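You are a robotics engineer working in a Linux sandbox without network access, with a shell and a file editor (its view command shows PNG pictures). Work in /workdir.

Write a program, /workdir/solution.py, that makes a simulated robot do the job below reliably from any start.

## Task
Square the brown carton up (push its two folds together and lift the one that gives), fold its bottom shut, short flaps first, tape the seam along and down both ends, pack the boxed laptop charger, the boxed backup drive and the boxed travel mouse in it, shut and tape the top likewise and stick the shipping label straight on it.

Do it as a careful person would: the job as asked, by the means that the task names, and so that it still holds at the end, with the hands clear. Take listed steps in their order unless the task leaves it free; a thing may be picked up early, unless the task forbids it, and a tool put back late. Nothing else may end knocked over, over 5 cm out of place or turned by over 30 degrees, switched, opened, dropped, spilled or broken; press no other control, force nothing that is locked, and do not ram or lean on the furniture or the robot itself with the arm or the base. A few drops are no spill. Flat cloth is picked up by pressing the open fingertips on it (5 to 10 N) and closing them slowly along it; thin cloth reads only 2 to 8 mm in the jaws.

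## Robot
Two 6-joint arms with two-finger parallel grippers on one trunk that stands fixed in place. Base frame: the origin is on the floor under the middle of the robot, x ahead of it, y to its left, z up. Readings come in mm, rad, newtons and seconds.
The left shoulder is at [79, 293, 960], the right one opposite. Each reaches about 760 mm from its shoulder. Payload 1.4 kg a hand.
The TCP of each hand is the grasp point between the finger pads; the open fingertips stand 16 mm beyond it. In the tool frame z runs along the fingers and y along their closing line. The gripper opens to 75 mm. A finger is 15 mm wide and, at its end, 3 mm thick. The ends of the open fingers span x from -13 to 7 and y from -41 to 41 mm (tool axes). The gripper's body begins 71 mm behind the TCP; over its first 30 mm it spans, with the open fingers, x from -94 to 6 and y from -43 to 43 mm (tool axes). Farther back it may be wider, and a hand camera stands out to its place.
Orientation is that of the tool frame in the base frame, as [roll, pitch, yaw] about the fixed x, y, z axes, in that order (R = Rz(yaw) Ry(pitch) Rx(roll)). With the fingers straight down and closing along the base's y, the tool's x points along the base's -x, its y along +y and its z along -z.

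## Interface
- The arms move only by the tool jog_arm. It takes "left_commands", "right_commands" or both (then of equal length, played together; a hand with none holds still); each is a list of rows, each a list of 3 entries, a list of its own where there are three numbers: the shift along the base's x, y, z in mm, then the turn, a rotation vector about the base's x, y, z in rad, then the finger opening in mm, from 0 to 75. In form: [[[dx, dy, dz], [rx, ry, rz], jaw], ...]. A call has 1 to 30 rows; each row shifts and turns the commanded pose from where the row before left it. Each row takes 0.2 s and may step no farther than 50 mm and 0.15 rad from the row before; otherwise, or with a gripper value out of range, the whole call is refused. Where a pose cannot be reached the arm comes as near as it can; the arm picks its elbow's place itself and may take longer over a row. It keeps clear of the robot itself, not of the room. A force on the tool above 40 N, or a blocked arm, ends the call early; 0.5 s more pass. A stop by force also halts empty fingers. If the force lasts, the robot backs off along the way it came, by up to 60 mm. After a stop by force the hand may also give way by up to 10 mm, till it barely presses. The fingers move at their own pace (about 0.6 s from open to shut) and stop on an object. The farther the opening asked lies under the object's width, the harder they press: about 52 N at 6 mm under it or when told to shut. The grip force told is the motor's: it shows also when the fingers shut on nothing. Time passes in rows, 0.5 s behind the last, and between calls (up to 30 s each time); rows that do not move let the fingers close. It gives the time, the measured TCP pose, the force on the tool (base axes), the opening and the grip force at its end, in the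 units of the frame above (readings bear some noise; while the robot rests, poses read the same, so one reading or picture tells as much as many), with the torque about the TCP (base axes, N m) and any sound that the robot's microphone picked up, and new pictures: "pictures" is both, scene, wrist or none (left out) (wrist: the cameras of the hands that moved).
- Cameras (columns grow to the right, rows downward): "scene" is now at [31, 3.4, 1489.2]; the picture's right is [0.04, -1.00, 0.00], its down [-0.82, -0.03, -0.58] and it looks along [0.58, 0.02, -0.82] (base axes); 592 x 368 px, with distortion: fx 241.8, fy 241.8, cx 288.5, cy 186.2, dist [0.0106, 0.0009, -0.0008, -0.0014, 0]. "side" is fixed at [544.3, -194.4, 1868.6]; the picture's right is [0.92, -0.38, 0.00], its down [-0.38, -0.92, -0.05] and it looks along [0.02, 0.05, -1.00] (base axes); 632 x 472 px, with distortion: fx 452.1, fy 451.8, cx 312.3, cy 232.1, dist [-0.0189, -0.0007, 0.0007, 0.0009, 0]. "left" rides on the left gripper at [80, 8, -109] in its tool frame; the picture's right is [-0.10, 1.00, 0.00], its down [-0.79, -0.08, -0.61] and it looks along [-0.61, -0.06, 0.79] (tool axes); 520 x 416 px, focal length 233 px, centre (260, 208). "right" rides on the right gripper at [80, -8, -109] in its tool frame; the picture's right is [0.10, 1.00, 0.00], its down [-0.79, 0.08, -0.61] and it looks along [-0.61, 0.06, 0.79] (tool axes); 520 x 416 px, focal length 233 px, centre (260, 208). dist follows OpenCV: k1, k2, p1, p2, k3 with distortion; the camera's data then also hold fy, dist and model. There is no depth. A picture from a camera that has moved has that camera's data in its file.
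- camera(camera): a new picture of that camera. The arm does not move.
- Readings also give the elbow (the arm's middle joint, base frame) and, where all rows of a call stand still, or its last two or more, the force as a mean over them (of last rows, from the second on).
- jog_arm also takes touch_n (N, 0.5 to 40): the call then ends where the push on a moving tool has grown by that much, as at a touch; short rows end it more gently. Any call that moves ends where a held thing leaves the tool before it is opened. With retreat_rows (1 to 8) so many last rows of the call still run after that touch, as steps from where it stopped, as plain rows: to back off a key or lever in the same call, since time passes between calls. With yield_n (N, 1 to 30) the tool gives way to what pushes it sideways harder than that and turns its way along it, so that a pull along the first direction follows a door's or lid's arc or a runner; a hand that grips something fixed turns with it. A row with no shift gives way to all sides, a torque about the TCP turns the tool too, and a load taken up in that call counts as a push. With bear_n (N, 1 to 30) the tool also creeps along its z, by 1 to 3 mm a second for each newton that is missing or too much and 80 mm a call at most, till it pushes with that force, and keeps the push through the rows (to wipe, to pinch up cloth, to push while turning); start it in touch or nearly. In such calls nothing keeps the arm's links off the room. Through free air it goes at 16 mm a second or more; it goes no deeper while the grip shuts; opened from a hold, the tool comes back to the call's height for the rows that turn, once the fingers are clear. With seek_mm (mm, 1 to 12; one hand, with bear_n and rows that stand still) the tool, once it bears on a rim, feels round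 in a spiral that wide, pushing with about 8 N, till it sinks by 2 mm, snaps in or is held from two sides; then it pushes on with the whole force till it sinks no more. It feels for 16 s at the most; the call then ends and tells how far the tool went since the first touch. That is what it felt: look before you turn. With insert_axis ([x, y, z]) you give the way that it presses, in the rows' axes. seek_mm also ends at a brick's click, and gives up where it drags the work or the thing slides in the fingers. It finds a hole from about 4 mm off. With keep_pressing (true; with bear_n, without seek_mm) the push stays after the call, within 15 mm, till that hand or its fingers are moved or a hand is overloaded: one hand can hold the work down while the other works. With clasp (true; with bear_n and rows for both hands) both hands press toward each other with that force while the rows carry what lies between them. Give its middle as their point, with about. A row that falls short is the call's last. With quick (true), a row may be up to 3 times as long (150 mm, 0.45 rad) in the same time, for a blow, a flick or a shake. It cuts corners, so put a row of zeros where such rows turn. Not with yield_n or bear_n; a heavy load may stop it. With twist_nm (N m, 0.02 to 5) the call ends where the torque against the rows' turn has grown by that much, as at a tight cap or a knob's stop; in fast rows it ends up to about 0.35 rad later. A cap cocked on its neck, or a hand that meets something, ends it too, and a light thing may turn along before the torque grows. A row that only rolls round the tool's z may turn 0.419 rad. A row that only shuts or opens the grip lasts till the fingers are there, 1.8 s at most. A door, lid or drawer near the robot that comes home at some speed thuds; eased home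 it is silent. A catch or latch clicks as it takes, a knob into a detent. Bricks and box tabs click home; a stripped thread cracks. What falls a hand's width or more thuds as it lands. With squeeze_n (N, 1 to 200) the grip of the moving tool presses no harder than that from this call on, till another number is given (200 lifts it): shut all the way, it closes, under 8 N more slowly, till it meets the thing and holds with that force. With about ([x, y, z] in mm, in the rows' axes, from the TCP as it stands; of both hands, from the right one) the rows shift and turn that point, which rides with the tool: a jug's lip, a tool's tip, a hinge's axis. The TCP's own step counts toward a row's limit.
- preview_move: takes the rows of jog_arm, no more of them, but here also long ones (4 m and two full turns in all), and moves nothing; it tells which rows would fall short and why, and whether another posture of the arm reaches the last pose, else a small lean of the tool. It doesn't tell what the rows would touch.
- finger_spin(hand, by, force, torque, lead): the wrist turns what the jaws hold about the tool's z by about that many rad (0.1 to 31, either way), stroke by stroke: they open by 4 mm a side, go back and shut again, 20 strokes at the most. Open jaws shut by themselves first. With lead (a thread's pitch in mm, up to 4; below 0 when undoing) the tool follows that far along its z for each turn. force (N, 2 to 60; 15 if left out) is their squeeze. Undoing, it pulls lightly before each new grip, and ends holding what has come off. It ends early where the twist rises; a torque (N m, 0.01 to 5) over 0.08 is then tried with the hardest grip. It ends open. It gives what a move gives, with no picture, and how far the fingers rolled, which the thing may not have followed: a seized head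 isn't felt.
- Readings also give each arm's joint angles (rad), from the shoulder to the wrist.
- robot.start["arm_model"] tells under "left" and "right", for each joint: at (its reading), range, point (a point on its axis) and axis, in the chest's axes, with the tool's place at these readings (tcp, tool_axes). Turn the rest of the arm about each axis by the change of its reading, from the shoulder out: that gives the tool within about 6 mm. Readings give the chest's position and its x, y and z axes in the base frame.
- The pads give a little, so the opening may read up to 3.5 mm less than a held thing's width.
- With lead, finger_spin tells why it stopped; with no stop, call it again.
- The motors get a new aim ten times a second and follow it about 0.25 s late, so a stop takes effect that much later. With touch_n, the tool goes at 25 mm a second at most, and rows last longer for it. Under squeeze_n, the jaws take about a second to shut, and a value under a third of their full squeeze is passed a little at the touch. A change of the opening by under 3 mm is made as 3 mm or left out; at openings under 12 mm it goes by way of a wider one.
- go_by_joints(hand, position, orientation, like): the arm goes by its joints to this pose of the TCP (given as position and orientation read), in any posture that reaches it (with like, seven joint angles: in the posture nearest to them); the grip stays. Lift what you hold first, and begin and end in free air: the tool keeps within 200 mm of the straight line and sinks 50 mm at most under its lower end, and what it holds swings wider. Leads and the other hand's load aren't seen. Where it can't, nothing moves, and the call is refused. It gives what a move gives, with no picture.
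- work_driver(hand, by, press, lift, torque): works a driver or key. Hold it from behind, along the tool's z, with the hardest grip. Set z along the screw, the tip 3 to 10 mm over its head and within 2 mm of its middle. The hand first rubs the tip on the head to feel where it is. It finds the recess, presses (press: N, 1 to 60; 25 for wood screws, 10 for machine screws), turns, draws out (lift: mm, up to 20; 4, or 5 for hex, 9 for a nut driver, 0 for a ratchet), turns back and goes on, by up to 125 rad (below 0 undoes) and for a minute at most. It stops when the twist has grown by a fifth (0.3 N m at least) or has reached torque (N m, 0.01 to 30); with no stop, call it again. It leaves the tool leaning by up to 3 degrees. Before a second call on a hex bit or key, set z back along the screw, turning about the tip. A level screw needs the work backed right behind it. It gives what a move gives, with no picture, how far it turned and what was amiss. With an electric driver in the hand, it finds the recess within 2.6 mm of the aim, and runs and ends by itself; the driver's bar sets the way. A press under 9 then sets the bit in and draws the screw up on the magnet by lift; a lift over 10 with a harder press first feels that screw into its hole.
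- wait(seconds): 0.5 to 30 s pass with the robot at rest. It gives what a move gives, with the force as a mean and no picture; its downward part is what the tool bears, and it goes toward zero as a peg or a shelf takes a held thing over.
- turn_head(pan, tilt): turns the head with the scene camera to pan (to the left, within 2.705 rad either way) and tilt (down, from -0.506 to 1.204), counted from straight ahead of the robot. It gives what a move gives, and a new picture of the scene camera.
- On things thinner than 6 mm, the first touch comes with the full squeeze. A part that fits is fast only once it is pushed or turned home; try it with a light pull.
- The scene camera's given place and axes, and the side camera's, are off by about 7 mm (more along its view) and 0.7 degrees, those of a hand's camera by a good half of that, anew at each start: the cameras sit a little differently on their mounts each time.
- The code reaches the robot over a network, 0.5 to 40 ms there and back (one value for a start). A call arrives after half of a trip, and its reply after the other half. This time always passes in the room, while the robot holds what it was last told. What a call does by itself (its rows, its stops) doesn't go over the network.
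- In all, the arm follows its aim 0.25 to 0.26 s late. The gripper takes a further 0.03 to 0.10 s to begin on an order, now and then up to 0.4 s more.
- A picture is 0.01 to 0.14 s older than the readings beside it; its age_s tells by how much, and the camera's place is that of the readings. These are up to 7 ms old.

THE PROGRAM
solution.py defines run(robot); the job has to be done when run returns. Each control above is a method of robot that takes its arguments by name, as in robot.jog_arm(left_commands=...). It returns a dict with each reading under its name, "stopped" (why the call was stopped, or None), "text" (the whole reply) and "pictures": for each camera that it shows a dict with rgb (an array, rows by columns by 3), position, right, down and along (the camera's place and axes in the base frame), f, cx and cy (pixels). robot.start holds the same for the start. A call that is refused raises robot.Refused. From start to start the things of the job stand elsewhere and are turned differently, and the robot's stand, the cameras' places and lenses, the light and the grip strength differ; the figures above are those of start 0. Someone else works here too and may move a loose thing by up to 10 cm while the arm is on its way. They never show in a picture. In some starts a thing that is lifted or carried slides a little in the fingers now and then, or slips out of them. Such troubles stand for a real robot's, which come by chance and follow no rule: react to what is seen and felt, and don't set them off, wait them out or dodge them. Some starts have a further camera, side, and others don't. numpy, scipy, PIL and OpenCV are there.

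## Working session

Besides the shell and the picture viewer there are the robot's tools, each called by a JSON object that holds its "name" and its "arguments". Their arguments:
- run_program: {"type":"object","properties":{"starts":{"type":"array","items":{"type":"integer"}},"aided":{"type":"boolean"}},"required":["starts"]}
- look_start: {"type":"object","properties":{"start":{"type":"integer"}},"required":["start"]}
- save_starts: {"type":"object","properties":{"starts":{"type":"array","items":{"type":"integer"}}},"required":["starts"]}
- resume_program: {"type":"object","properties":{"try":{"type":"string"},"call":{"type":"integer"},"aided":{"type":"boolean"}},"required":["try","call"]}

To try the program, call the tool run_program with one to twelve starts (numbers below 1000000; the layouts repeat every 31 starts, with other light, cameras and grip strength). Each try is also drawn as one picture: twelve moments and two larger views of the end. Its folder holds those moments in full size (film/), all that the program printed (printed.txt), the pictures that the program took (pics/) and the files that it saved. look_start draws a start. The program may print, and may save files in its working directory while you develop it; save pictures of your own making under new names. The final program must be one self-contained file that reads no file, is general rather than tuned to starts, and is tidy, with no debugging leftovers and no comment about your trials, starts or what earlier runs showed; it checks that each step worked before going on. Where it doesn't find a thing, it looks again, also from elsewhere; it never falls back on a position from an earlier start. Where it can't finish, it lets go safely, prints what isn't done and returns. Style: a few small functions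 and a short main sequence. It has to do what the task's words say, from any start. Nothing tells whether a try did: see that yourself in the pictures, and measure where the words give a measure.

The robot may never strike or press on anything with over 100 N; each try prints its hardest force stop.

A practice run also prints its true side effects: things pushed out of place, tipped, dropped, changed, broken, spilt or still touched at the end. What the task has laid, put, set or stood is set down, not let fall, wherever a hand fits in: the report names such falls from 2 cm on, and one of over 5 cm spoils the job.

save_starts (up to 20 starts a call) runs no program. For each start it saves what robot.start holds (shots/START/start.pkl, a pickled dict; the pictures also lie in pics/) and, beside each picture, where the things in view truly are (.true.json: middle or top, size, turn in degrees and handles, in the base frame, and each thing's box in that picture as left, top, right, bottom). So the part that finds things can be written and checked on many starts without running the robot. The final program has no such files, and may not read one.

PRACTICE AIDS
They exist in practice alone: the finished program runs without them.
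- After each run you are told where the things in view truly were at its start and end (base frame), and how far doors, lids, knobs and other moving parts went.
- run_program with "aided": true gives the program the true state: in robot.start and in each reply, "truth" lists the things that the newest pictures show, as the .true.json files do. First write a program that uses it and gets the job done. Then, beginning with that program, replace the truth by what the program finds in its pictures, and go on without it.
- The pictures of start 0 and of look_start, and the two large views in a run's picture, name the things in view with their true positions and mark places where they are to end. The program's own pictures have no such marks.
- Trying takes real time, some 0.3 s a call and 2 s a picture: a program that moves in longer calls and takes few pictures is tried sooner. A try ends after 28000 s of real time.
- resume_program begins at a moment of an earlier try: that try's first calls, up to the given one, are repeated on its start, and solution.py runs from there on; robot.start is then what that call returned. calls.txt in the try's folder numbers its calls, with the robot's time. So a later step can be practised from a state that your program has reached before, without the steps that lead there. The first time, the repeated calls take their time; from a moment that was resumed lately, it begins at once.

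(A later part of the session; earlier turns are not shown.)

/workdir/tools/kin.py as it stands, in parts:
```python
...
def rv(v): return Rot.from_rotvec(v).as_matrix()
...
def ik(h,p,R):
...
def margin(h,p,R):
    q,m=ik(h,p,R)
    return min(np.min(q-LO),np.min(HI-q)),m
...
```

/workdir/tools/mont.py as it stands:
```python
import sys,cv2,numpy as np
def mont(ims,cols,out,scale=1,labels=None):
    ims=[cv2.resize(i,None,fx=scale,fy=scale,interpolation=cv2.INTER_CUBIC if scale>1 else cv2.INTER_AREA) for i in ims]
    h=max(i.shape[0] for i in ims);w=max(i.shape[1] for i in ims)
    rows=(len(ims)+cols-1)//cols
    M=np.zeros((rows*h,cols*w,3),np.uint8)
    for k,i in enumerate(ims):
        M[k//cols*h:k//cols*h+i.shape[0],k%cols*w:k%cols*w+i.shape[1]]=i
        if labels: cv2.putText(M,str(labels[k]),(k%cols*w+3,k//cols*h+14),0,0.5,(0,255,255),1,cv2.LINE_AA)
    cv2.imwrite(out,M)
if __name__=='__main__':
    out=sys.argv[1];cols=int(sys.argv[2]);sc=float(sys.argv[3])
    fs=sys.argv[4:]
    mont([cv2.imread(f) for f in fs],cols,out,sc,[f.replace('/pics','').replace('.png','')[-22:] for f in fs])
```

View /workdir/v/a.png

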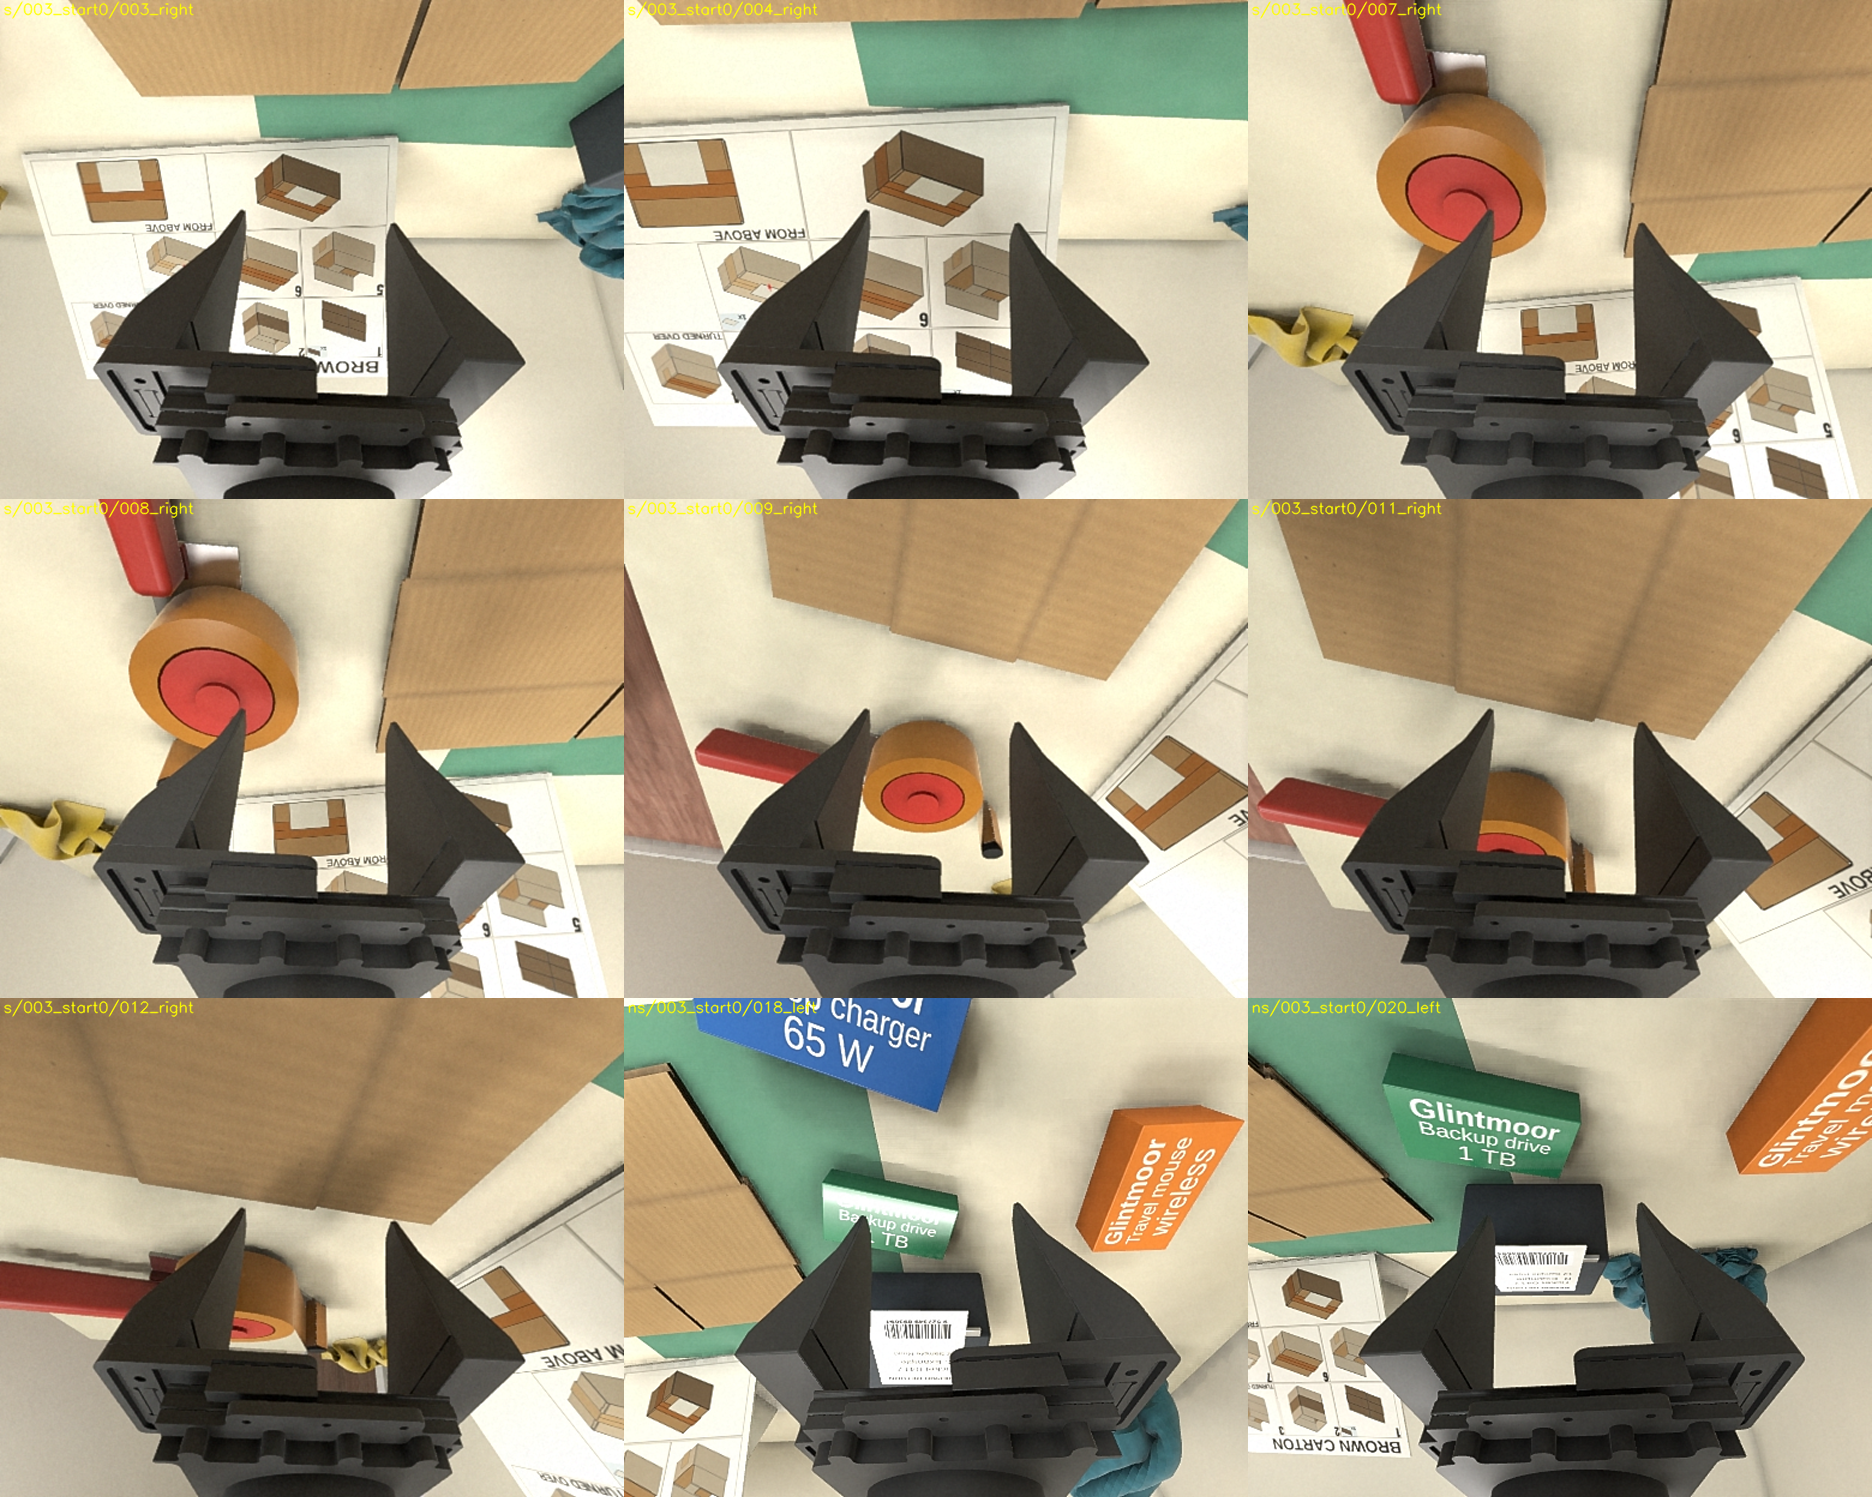

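```bash
cd /workdir; cat > tools/dev.py <<'E'
import sys
sys.path.insert(0,'/workdir/tools')
import numpy as np, cv2
from scipy.spatial.transform import Rotation as Rot
from kin import *
np.set_printoptions(precision=1,suppress=True,linewidth=170)
D=np.diag([-1.,1,-1])
def rvec(R): return Rot.from_matrix(R).as_rotvec()
def unit(v): v=np.array(v,float); return v/np.linalg.norm(v)
def frame(z,x):
    z=unit(z);x=np.array(x,float);x=unit(x-z*(x@z));return np.column_stack([x,np.cross(z,x),z])
def ori(yaw,tilt=0,roll=0):
    "tool pointing down, tilted outward by tilt towards heading yaw, then rolled about own z (degrees)"
    y,t,r=np.radians([yaw,tilt,roll])
    return rv([0,0,y])@rv([0,-t,0])@D@rv([0,0,r])
class Bot:
    def __init__(s,robot):
        s.robot=robot;s.r=robot.start;s.cmd={h:s.pose(h) for h in('left','right')};s.jaw={h:s.r[h+'_finger_gap'] for h in s.cmd}
        s.truth={t['name']:t for t in s.r.get('truth',[])}
    def pose(s,h): return np.array(s.r[h+'_position']),Rot.from_euler('xyz',s.r[h+'_orientation']).as_matrix()
    def note(s,r):
        s.r=r
        for t in r.get('truth',[]) or []: s.truth[t['name']]=t
    def path(s,pts,v=30,w=0.12,hold=0,pic='none',tag='',**kw):
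        "pts: list of dict hand->(p,R,jaw) waypoints"
        hs=sorted({h for p in pts for h in p});rows={h:[] for h in hs};cur={h:s.cmd[h] for h in hs}
        for pt in pts:
            d={}
            for h in hs:
                p,R,j=(tuple(pt.get(h,()))+(None,)*3)[:3]
                p=cur[h][0] if p is None else np.array(p,float);R=cur[h][1] if R is None else R
                if j is not None: s.jaw[h]=float(j)
                d[h]=(p-cur[h][0],rvec(R@cur[h][1].T));cur[h]=(p,R)
                m=margin(h,p,R)
                if m[0]<0 or m[1]<0: print('  !! unreachable',h,p,ik(h,p,R)[0].round(2).tolist(),round(m[1]))
            n=int(max(max(np.linalg.norm(a)/v,np.linalg.norm(b)/w) for a,b in d.values())-1e-6)+1
            for h in hs: rows[h]+=[[(d[h][0]/n).tolist(),(d[h][1]/n).tolist(),s.jaw[h]]]*n
        for h in hs: rows[h]+=[[[0,0,0],[0,0,0],s.jaw[h]]]*hold
        N=len(rows[hs[0]])
        for i in range(0,N,30):
            r=s.robot.jog_arm(**{h+'_commands':rows[h][i:i+30] for h in hs},pictures=pic if i+30>=N else 'none',**kw)
            s.note(r)
            if r['stopped']: break
        extra=[l for l in r['text'].split('\n') if not l.startswith(('time','left_','right_','chest','head')) and 'joints allow' not in l]
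        for h in hs:
            p,R=s.pose(h)
            print(tag,'t%.1f'%r['time'],h[0],p,'err',p-cur[h][0],np.degrees(rvec(R@cur[h][1].T)),'F',r[h+'_contact_force'],'gap',r[h+'_finger_gap'],r[h+'_gripper_force'],r['stopped'] or '',extra or '')
            s.cmd[h]=(p,R) if r['stopped'] else cur[h]
        return r
    def go(s,h,p=None,R=None,jaw=None,**kw): return s.path([{h:(p,R,jaw)}],**kw)
    def by(s,h,d,**kw): return s.go(h,s.cmd[h][0]+d,**kw)
    def grip(s,h,jaw,**kw): return s.go(h,jaw=jaw,hold=3,**kw)
    def cam(s,c):
        r=s.robot.camera(camera=c)
        for t in r.get('truth',[]) or []: s.truth[t['name']]=t
        return r['pictures'][c]
    def carton(s):
        for n,t in sorted(s.truth.items()):
            if 'brown' in n: print('   ',n[13:],t.get('centre',t.get('top')),t.get('now',t.get('yaw')),t.get('tilt',''),t.get('pivot',''),t.get('axis',''))
def lookpose(h,target,dist,heading,elev,roll=0):
    "camera at dist from target, looking along heading, elev below the horizon; target 20 deg off the tool axis"
    R=ori(heading,90-elev-20,roll)
    d=R@np.array([-np.sin(0.35),0,np.cos(0.35)])
    return np.array(target)-dist*d-R@np.array([80,0,-109.]),R
E
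cat > solution.py <<'E'
import sys; sys.path.insert(0,'/workdir/tools')
from dev import *
def run(robot):
    b=Bot(robot)
    b.go('left',[300,400,950],D)
    for i in range(6): b.by('right',[0,0,-1])
    for i in range(6): b.by('right',[1,0,0])
    for i in range(3): b.by('right',[0,0,0])
    b.go('right',*lookpose('right',[800,-250,880],330,5,30),pic='wrist',hold=1)
    b.go('right',*lookpose('right',[800,-200,930],240,5,25),pic='wrist',hold=1)
    b.go('right',*lookpose('right',[800,-340,930],240,0,25),pic='wrist',hold=1)
    b.go('right',[450,-400,930],ori(-20,10))
    g=[640,-560,780]
    b.go('right',*lookpose('right',g,200,-25,55),pic='wrist',hold=1)
    b.go('right',*lookpose('right',g,190,-80,50),pic='wrist',hold=1)
    b.go('right',*lookpose('right',g,190,40,55),pic='wrist',hold=1)
    b.go('right',*lookpose('right',[480,-550,780],200,-20,70),pic='wrist',hold=1)
    b.go('right',*lookpose('right',[480,-550,780],200,60,60),pic='wrist',hold=1)
    b.go('right',[400,-520,930],ori(-20,0))
    robot.turn_head(pan=-0.5,tilt=0.8)
E
sed -i 's/^from kin import \*/from kin import */' tools/dev.py
```

```text
(no output)
```

{"name": "run_program", "arguments": {"starts": [0]}}

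```text
start 0: the program ran to its end; ended at 41 s after 27 calls; force stops 0; side effects: none; picture: runs/004_start0/film.png
truly, at the start (base frame, mm): brown carton middle [526.0, -158.0, 742.0], turned -86.0 degrees; boxed laptop charger middle [401.0, 106.0, 757.0], turned 69.0 degrees; brown carton inside top [486.0, -161.0, 818.0], turned -86.0 degrees; boxed backup drive middle [509.0, 51.0, 752.0], turned 73.0 degrees; boxed travel mouse middle [490.0, 237.0, 758.0], turned 179.0 degrees; shipping label middle [607.0, 66.0, 815.0], turned -94.0 degrees; brown carton left bottom flap middle [444.0, -134.0, 748.0], turned to 0.0 degrees (shut 90.0, open 0.0); brown carton front bottom flap middle [442.0, -165.0, 742.0], turned to 0.0 degrees (shut 90.0, open 0.0); brown carton back bottom flap middle [454.0, -314.0, 751.0], turned to 0.0 degrees (shut 90.0, open 0.0); brown carton left wall middle [523.0, -128.0, 748.0], turned to 2.0 degrees (shut 90.0, open 0.0); label feeder middle [633.0, 64.0, 777.0], turned -94.0 degrees; brown carton back wall middle [537.0, -308.0, 751.0], turned to 178.0 degrees (shut 90.0, open 0.0); brown carton left top flap middle [603.0, -122.0, 748.0], turned to 0.0 degrees (shut 90.0, open 0.0); brown carton front top flap middle [609.0, -152.0, 742.0], turned to 0.0 degrees (shut 90.0, open 0.0); brown carton back top flap middle [621.0, -301.0, 751.0], turned to 0.0 degrees (shut 90.0, open 0.0)
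truly, at the end (base frame, mm): brown carton middle [526.0, -158.0, 742.0], turned -86.0 degrees; boxed laptop charger middle [401.0, 106.0, 757.0], turned 69.0 degrees; brown carton inside top [486.0, -161.0, 818.0], turned -86.0 degrees; boxed backup drive middle [509.0, 51.0, 752.0], turned 73.0 degrees; boxed travel mouse middle [490.0, 237.0, 758.0], turned 179.0 degrees; shipping label middle [607.0, 66.0, 815.0], turned -94.0 degrees; brown carton right bottom flap middle [460.0, -344.0, 744.0], turned to -0.0 degrees (shut 90.0, open 0.0); brown carton back bottom flap middle [454.0, -314.0, 751.0], turned to 0.0 degrees (shut 90.0, open 0.0); red tape gun middle [524.0, -545.0, 769.0], turned -3.0 degrees; brown carton back wall middle [537.0, -308.0, 751.0], turned to 178.0 degrees (shut 90.0, open 0.0); brown carton front bottom flap middle [442.0, -165.0, 742.0], turned to 0.0 degrees (shut 90.0, open 0.0); brown carton back top flap middle [621.0, -301.0, 751.0], turned to 0.0 degrees (shut 90.0, open 0.0); brown carton left bottom flap middle [444.0, -134.0, 748.0], turned to 0.0 degrees (shut 90.0, open 0.0)
truly, parts that move: brown carton left bottom flap turns from 90 (shut) to 0 (open) degrees: 0 at the start, 0 to 0 on the way, 0 at the end; brown carton front bottom flap turns from 90 (shut) to 0 (open) degrees: 0 at the start, 0 to 0 on the way, 0 at the end; brown carton back bottom flap turns from 90 (shut) to 0 (open) degrees: 0 at the start, 0 to 0 on the way, 0 at the end; brown carton left wall turns from 90 (shut) to 0 (open) degrees: 2 at the start, 2 to 2 on the way, 2 at the end; brown carton back wall turns from 90 (shut) to 0 (open) degrees: 178 at the start, 178 to 178 on the way, 178 at the end; brown carton left top flap turns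 from 90 (shut) to 0 (open) degrees: 0 at the start, 0 to 0 on the way, 0 at the end; brown carton front top flap turns from 90 (shut) to 0 (open) degrees: 0 at the start, 0 to 0 on the way, 0 at the end; brown carton back top flap turns from 90 (shut) to 0 (open) degrees: 0 at the start, 0 to 0 on the way, 0 at the end
.3, -0.6] gap 75.0 0.1  
 t12.1 r [ 302.  -153.7  971.7] err [-0.3  0.   0.2] [-0.  -0.  -0.5] F [-0.8, -0.6, 0.3] gap 75.0 0.0  
 t12.8 r [ 302.  -153.7  971.7] err [-0.3  0.   0.2] [-0.  -0.  -0.5] F [-1.7, -0.8, -0.7] gap 75.0 0.0  
 t13.6 r [ 302.1 -153.7  971.8] err [-0.2  0.   0.3] [ 0.  -0.1 -0.5] F [-1.3, 0.0, -0.5] gap 75.0 0.1  
  !! unreachable right [ 646.  -263.5 1012.7] [0.06, 1.04, 0.24, 1.17, 1.55, -0.02] -3
 t16.9 r [ 645.8 -263.7 1014.8] err [-0.2 -0.2  2.1] [ 0.3 -0.9 -0.9] F [-0.6, -0.5, 0.5] gap 75.0 0.1  
  !! unreachable right [ 716.4 -207.3 1010.7] [0.15, 1.11, 0.24, 1.01, 1.61, 0.04] -47
 t17.7 r [ 644.7 -263.3 1014.9] err [-71.7 -56.    4.2] [-0.1  4.2 -0.9] F [0.2, 0.1, -0.2] gap 75.0 0.1  ["right hand out of reach, approached as far as the arm can: row 1 (row 1: the arm can't take that pose from this posture; short by 24.0 mm and 0.017 rad)"]
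  !! unreachable right [ 716.  -340.  1010.7] [-0.07, 1.1, 0.24, 1.01, 1.52, -0.05] -42
 t19.3 r [ 642.4 -373.3 1013.8] err [-73.6 -33.3   3.1] [-0.2  3.9  0.4] F [-1.4, -0.2, -0.2] gap 75.0 0.1  ["right hand out of reach, approached as far as the arm can: row 5 (row 5: the arm can't take that pose from this posture; short by 25.0 mm and 0.017 rad)"]
 t21.8 r [ 379.7 -430.4  930.6] err [-70.3 -30.4   0.6] [2.4 3.4 1.2] F [0.8, -1.2, 0.4] gap 75.0 0.1  
  !! unreachable right [ 631.5 -556.   859.1] [-0.42, 1.33, 0.24, 1.31, 1.57, 0.01] -87
 t23.8 r [ 509.3 -544.7  882.7] err [-122.2   11.3   23.6] [1.9 3.3 1.9] F [-2.3, 1.1, -0.3] gap 75.0 0.1  ['right hand out of reach, approached as far as the arm can: row 7 (row 7: joint 4 at its end (1 is at the shoulder); short by 20.0 mm and 0.017 rad)']
  !! unreachable right [ 638.3 -550.3  850.4] [-0.39, 1.35, 0.24, 1.36, 1.86, 0.98] -87
 t26.3 r [ 507.8 -532.4  869. ] err [-130.5   17.9   18.6] [6.5 1.4 3.1] F [-0.9, 0.3, -1.0] gap 75.0 0.0  
  !! unreachable right [ 637.2 -562.3  851. ] [-0.43, 1.35, 0.24, 1.44, 1.34, -1.11] -104
 t30.7 r [ 534.8 -562.6  859.8] err [-102.4   -0.3    8.8] [-7.5 -1.5  1. ] F [-16.8, 9.1, -5.7] gap 75.0 0.0  
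  !! unreachable right [ 490.7 -553.9  858.9] [-0.52, 1.31, 0.24, 1.59, 1.57, -0.17] -25
 t33.3 r [ 362.1 -539.9  879.3] err [-128.6   14.    20.4] [3.4 5.2 3.1] F [1.5, -1.9, -0.2] gap 75.0 0.1  
 t36.4 r [ 346.8 -537.4  880. ] err [-132.    14.7   20.3] [-5.   4.1  1.5] F [1.4, -0.3, -0.2] gap 75.0 0.0  
 t39.4 r [ 272.  -505.7  949. ] err [-128.    14.3   19. ] [3.2 4.9 3.7] F [0.3, 0.4, -0.9] gap 75.0 0.0
```

```bash
cd /workdir; head -16 runs/004_start0/printed.txt | cut -c1-150; P=runs/004_start0/pics; ls $P/*.png; python3 - <<'E'
import cv2,glob,sys
sys.path.insert(0,'tools')
from mont import mont
fs=sorted(glob.glob('runs/004_start0/pics/*_right.png'))[1:]
mont([cv2.rotate(cv2.imread(f)[:300],cv2.ROTATE_180) for f in fs[:6]],2,'v/a.png',1.8,[f[-13:] for f in fs])
E
```

```text
 t2.4 l [300.7 399.9 949.4] err [ 0.7 -0.1 -0.6] [0.5 0.2 1. ] F [0.3, 0.2, -0.4] gap 75.0 0.2  
 t3.1 r [ 296.  -153.7  977.1] err [-0.3  0.   0.6] [-0.   0.1 -0. ] F [1.0, 0.2, -0.3] gap 75.0 0.1  
 t3.9 r [ 295.  -154.1  975.8] err [-1.3 -0.4  0.3] [-0.1  0.2  0.1] F [0.8, 0.6, -0.2] gap 75.0 0.1  
 t4.6 r [ 295.3 -154.4  975. ] err [-1.  -0.7  0.5] [-0.1  0.2 -0.1] F [0.8, -0.8, 0.9] gap 75.0 0.0  
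 t5.4 r [ 295.5 -154.4  973.8] err [-0.8 -0.7  0.3] [-0.1  0.2 -0.1] F [0.0, 0.4, 0.4] gap 75.0 0.2  
 t6.1 r [ 295.8 -154.2  973.6] err [-0.5 -0.5  1.1] [-0.   0.1 -0.1] F [-0.1, 1.6, 0.1] gap 75.0 0.1  
 t6.9 r [ 296.1 -154.1  972.8] err [-0.2 -0.4  1.3] [-0.   0.1 -0.1] F [-0.2, 0.0, 0.4] gap 75.0 0.2  
 t7.6 r [ 296.3 -154.2  972.8] err [-1.  -0.5  1.3] [-0.   0.1 -0.1] F [-0.2, -0.4, -0.2] gap 75.0 0.2  
 t8.4 r [ 297.2 -154.2  971.9] err [-1.1 -0.5  0.4] [-0.   0.1 -0.2] F [-1.0, -0.6, 0.6] gap 75.0 0.1  
 t9.1 r [ 297.6 -154.6  971.4] err [-1.7 -0.9 -0.1] [-0.1  0.2 -0.3] F [-1.3, -0.6, -0.8] gap 75.0 0.0  
 t9.8 r [ 299.2 -154.4  971.4] err [-1.1 -0.7 -0.1] [-0.   0.1 -0.3] F [-0.4, -0.5, -0.8] gap 75.0 0.1  
 t10.6 r [ 300.6 -154.   971.6] err [-0.7 -0.3  0.1] [-0.  -0.  -0.3] F [-1.6, -0.9, -1.1] gap 75.0 0.1  
 t11.3 r [ 301.9 -153.7  971.7] err [-0.4  0.   0.2] [-0.  -0.  -0.5] F [-2.1, -1.3, -0.6] gap 75.0 0.1  
 t12.1 r [ 302.  -153.7  971.7] err [-0.3  0.   0.2] [-0.  -0.  -0.5] F [-0.8, -0.6, 0.3] gap 75.0 0.0  
 t12.8 r [ 302.  -153.7  971.7] err [-0.3  0.   0.2] [-0.  -0.  -0.5] F [-1.7, -0.8, -0.7] gap 75.0 0.0  
 t13.6 r [ 302.1 -153.7  971.8] err [-0.2  0.   0.3] [ 0.  -0.1 -0.5] F [-1.3, 0.0, -0.5] gap 75.0 0.1  
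runs/004_start0/pics/000_left.png
runs/004_start0/pics/000_right.png
runs/004_start0/pics/000_scene.png
runs/004_start0/pics/000_side.png
runs/004_start0/pics/019_right.png
runs/004_start0/pics/021_right.png
runs/004_start0/pics/022_right.png
runs/004_start0/pics/024_right.png
runs/004_start0/pics/026_right.png
runs/004_start0/pics/027_right.png
runs/004_start0/pics/029_right.png
runs/004_start0/pics/030_right.png
runs/004_start0/pics/033_scene.png
```

View /workdir/v/a.png

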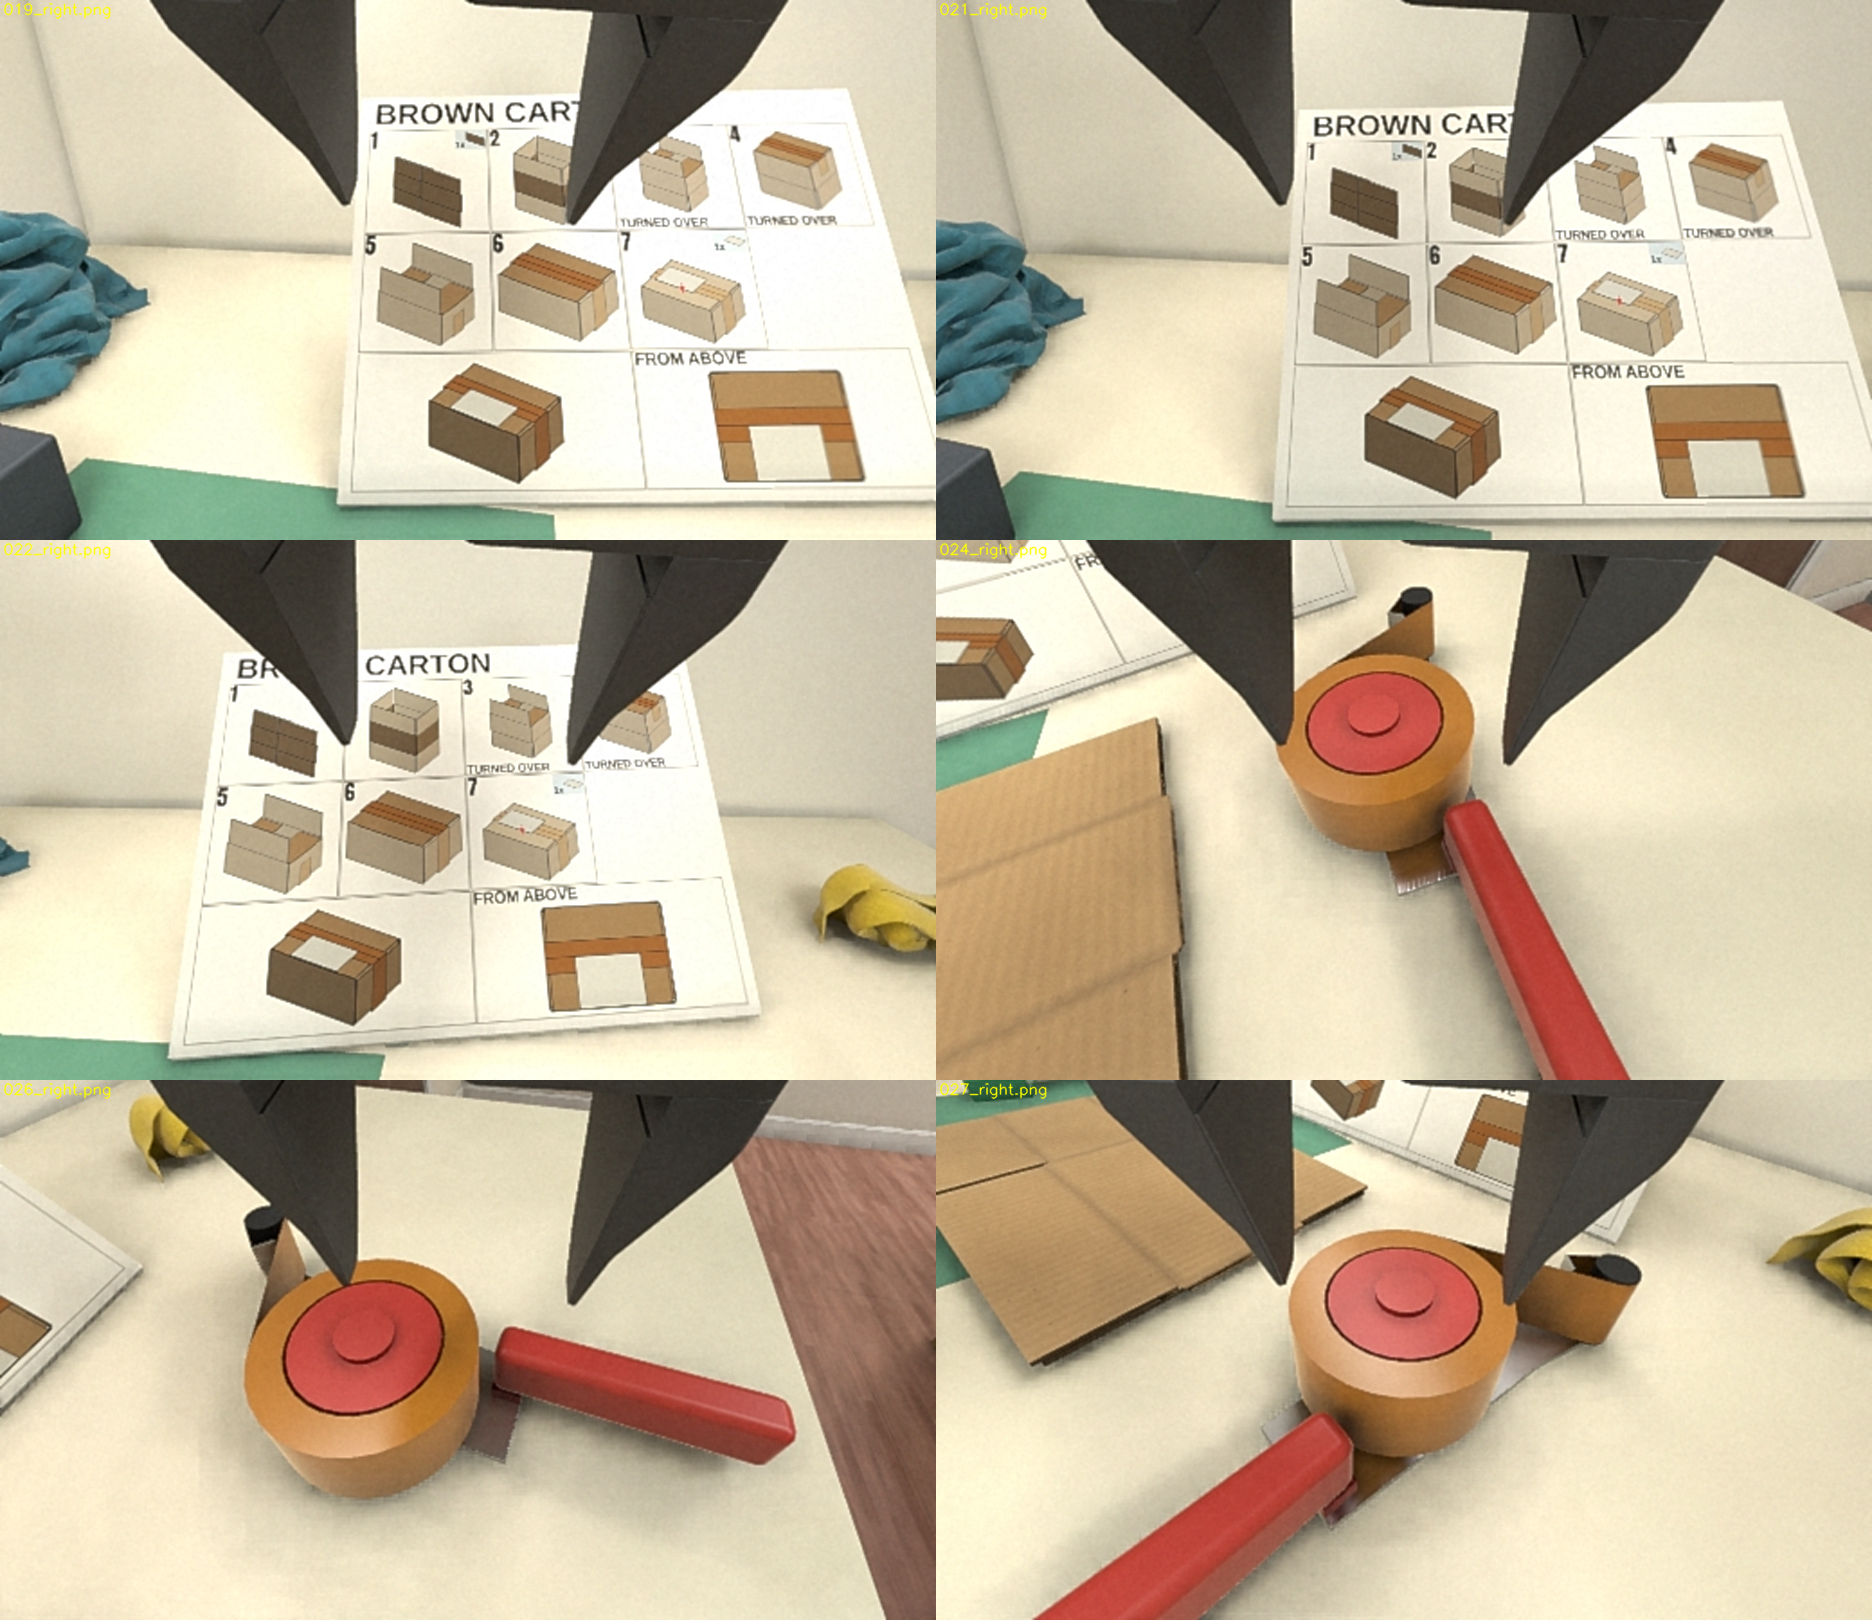

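```bash
cd /workdir
cat > tools/cam.py <<'E'
import numpy as np, cv2, json
def project(c,P):
    P=np.asarray(P,float)-c['position'];z=P@np.array(c['along']);z=np.maximum(z,1e-3)
    x=P@np.array(c['right'])/z;y=P@np.array(c['down'])/z
    if 'dist' in c:
        k1,k2,p1,p2,k3=c['dist'];r=np.minimum(x*x+y*y,4);g=1+k1*r+k2*r*r+k3*r**3
        x,y=x*g+2*p1*x*y+p2*(r+2*x*x),y*g+p1*(r+2*y*y)+2*p2*x*y
    return np.stack([c['cx']+c['f']*x,c['cy']+c.get('fy',c['f'])*y],-1)
def topview(c,z=740,x0=100,x1=900,y0=-800,y1=500,s=2):
    X,Y=np.meshgrid(np.arange(x1,x0,-s),np.arange(y1,y0,-s),indexing='ij')
    uv=project(c,np.stack([X,Y,X*0+z],-1)).astype(np.float32)
    return cv2.remap(c['rgb'],uv[...,0],uv[...,1],cv2.INTER_CUBIC)
def load(f):
    c=json.load(open(f.replace('.png','.json')));c={k:(np.array(v) if isinstance(v,list) else v) for k,v in c.items()}
    c['rgb']=cv2.imread(f)[...,::-1].copy();return c
E
python3 - <<'E'
import sys;sys.path.insert(0,'tools')
from cam import *;from mont import mont
import pickle
ims=[]
for s in range(31):
    st=pickle.load(open(f'shots/{s}/start.pkl','rb'))
    im=topview(st['pictures']['side'],s=3.4)[...,::-1].copy()
    for x in range(200,900,100): cv2.line(im,(0,int((900-x)/3.4)),(8,int((900-x)/3.4)),(0,0,255))
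    for y in(300,-300): cv2.circle(im,(int((500-y)/3.4),int(840/3.4)),int(520/3.4),(255,0,0),1)
    cv2.drawMarker(im,(int(500/3.4),int(500/3.4)),(0,0,255),0,8)
    ims.append(im)
mont(ims,5,'v/a.png',1,list(range(31)))
E
```

```text
(no output)
```

View /workdir/v/a.png

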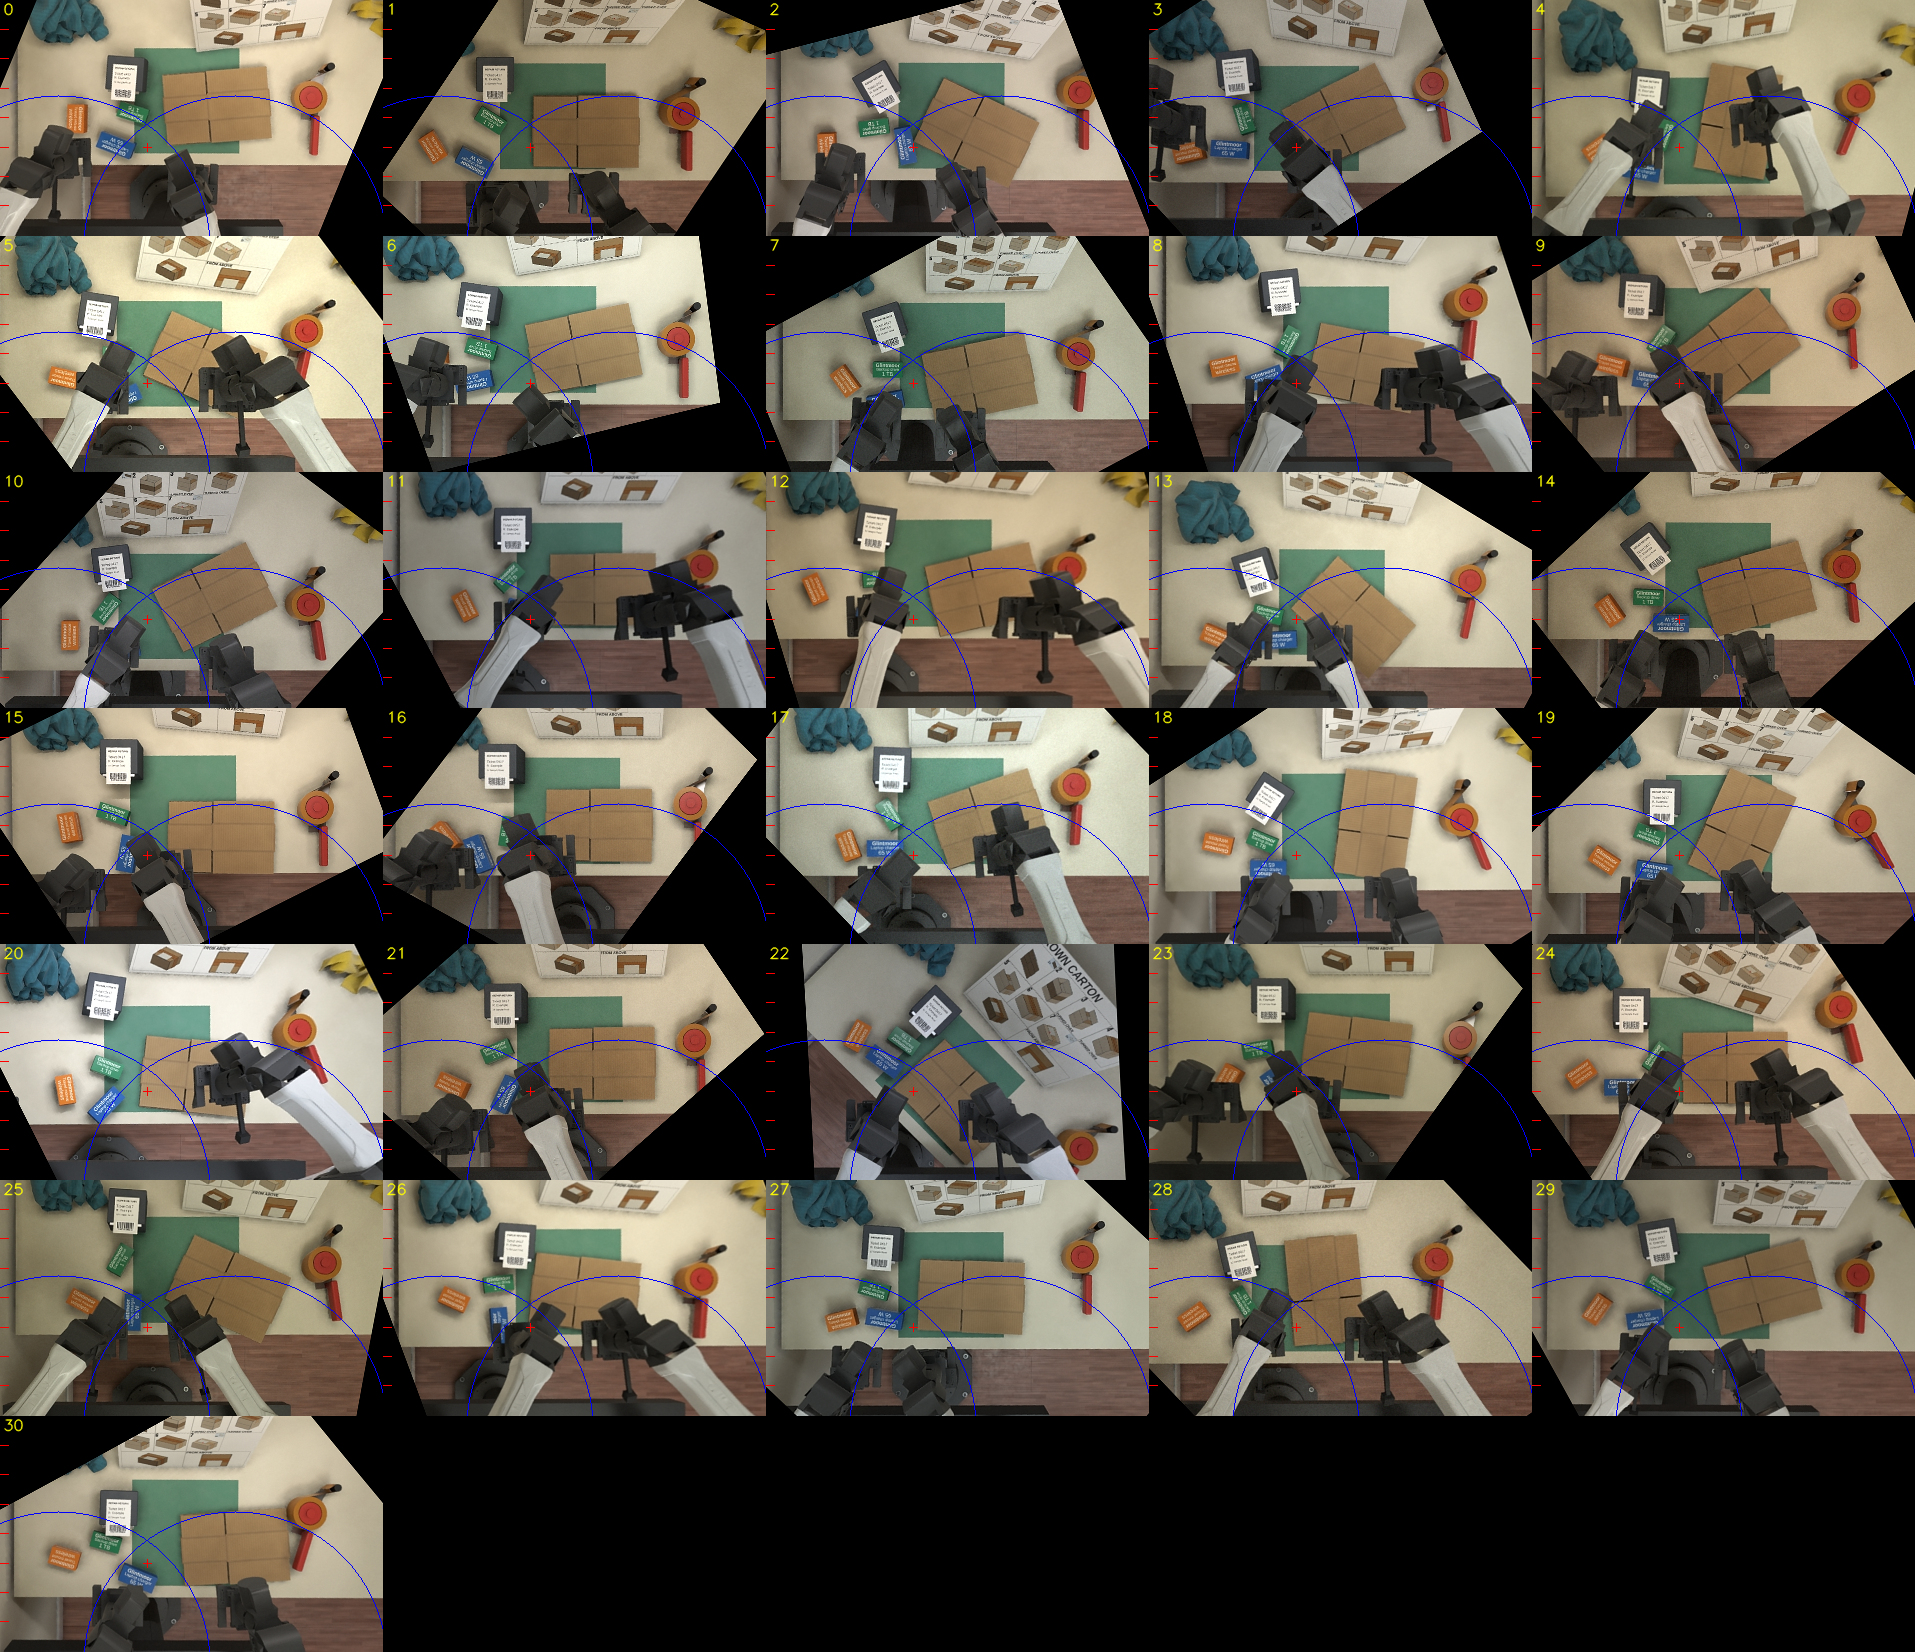

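```bash
cd /workdir; cat > solution.py <<'E'
import sys; sys.path.insert(0,'/workdir/tools')
from dev import *
def tip(p,R): return np.array(p,float)-R@[0,0,16]
def run(robot):
    b=Bot(robot)
    RL=ori(-70,45,-90);RR=ori(40,25,0)
    for r in(-90,90): print(r,ori(-70,45,r)[:,0],ik('left',[450,10,750],ori(-70,45,r)))
    RL=ori(-70,45,90)
    A=np.array([450,-10,740.]);B=np.array([450,-370,740.])
    b.path([{'left':(tip(A+[0,15,60],RL),RL,0),'right':(tip(B+[0,-20,60],RR),RR,0)}],hold=2,pic='both')
    for h in('left','right'):
        b.by(h,[0,0,-40],hold=1)
        for i in range(7): b.by(h,[0,0,-4],hold=2)
    b.cam('left');b.cam('right');b.cam('side')
    for i in range(4):
        b.by('right',[0,10,0],hold=1);b.cam('side');b.carton()
    P=np.array([450,-205,742.])
    for a in [5,10,20,30,45,60,75,90,105,120]:
        t=np.radians(a);r=145 if a<40 else 135
        b.go('right',tip(P+[0,-r*np.cos(t),r*np.sin(t)-4],RR),v=10,hold=1)
        b.cam('side');print(a,[(b.truth['brown carton '+n].get('now')) for n in('left wall','back wall')],b.truth['brown carton']['centre'])
    b.by('right',[0,-120,20],v=10,hold=2,pic='both');b.cam('side');b.carton()
    b.by('left',[0,60,120],v=15,hold=2,pic='both');b.cam('side');b.carton()
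    robot.wait(seconds=20);b.cam('side');b.carton()
E
```

```text
(no output)
```

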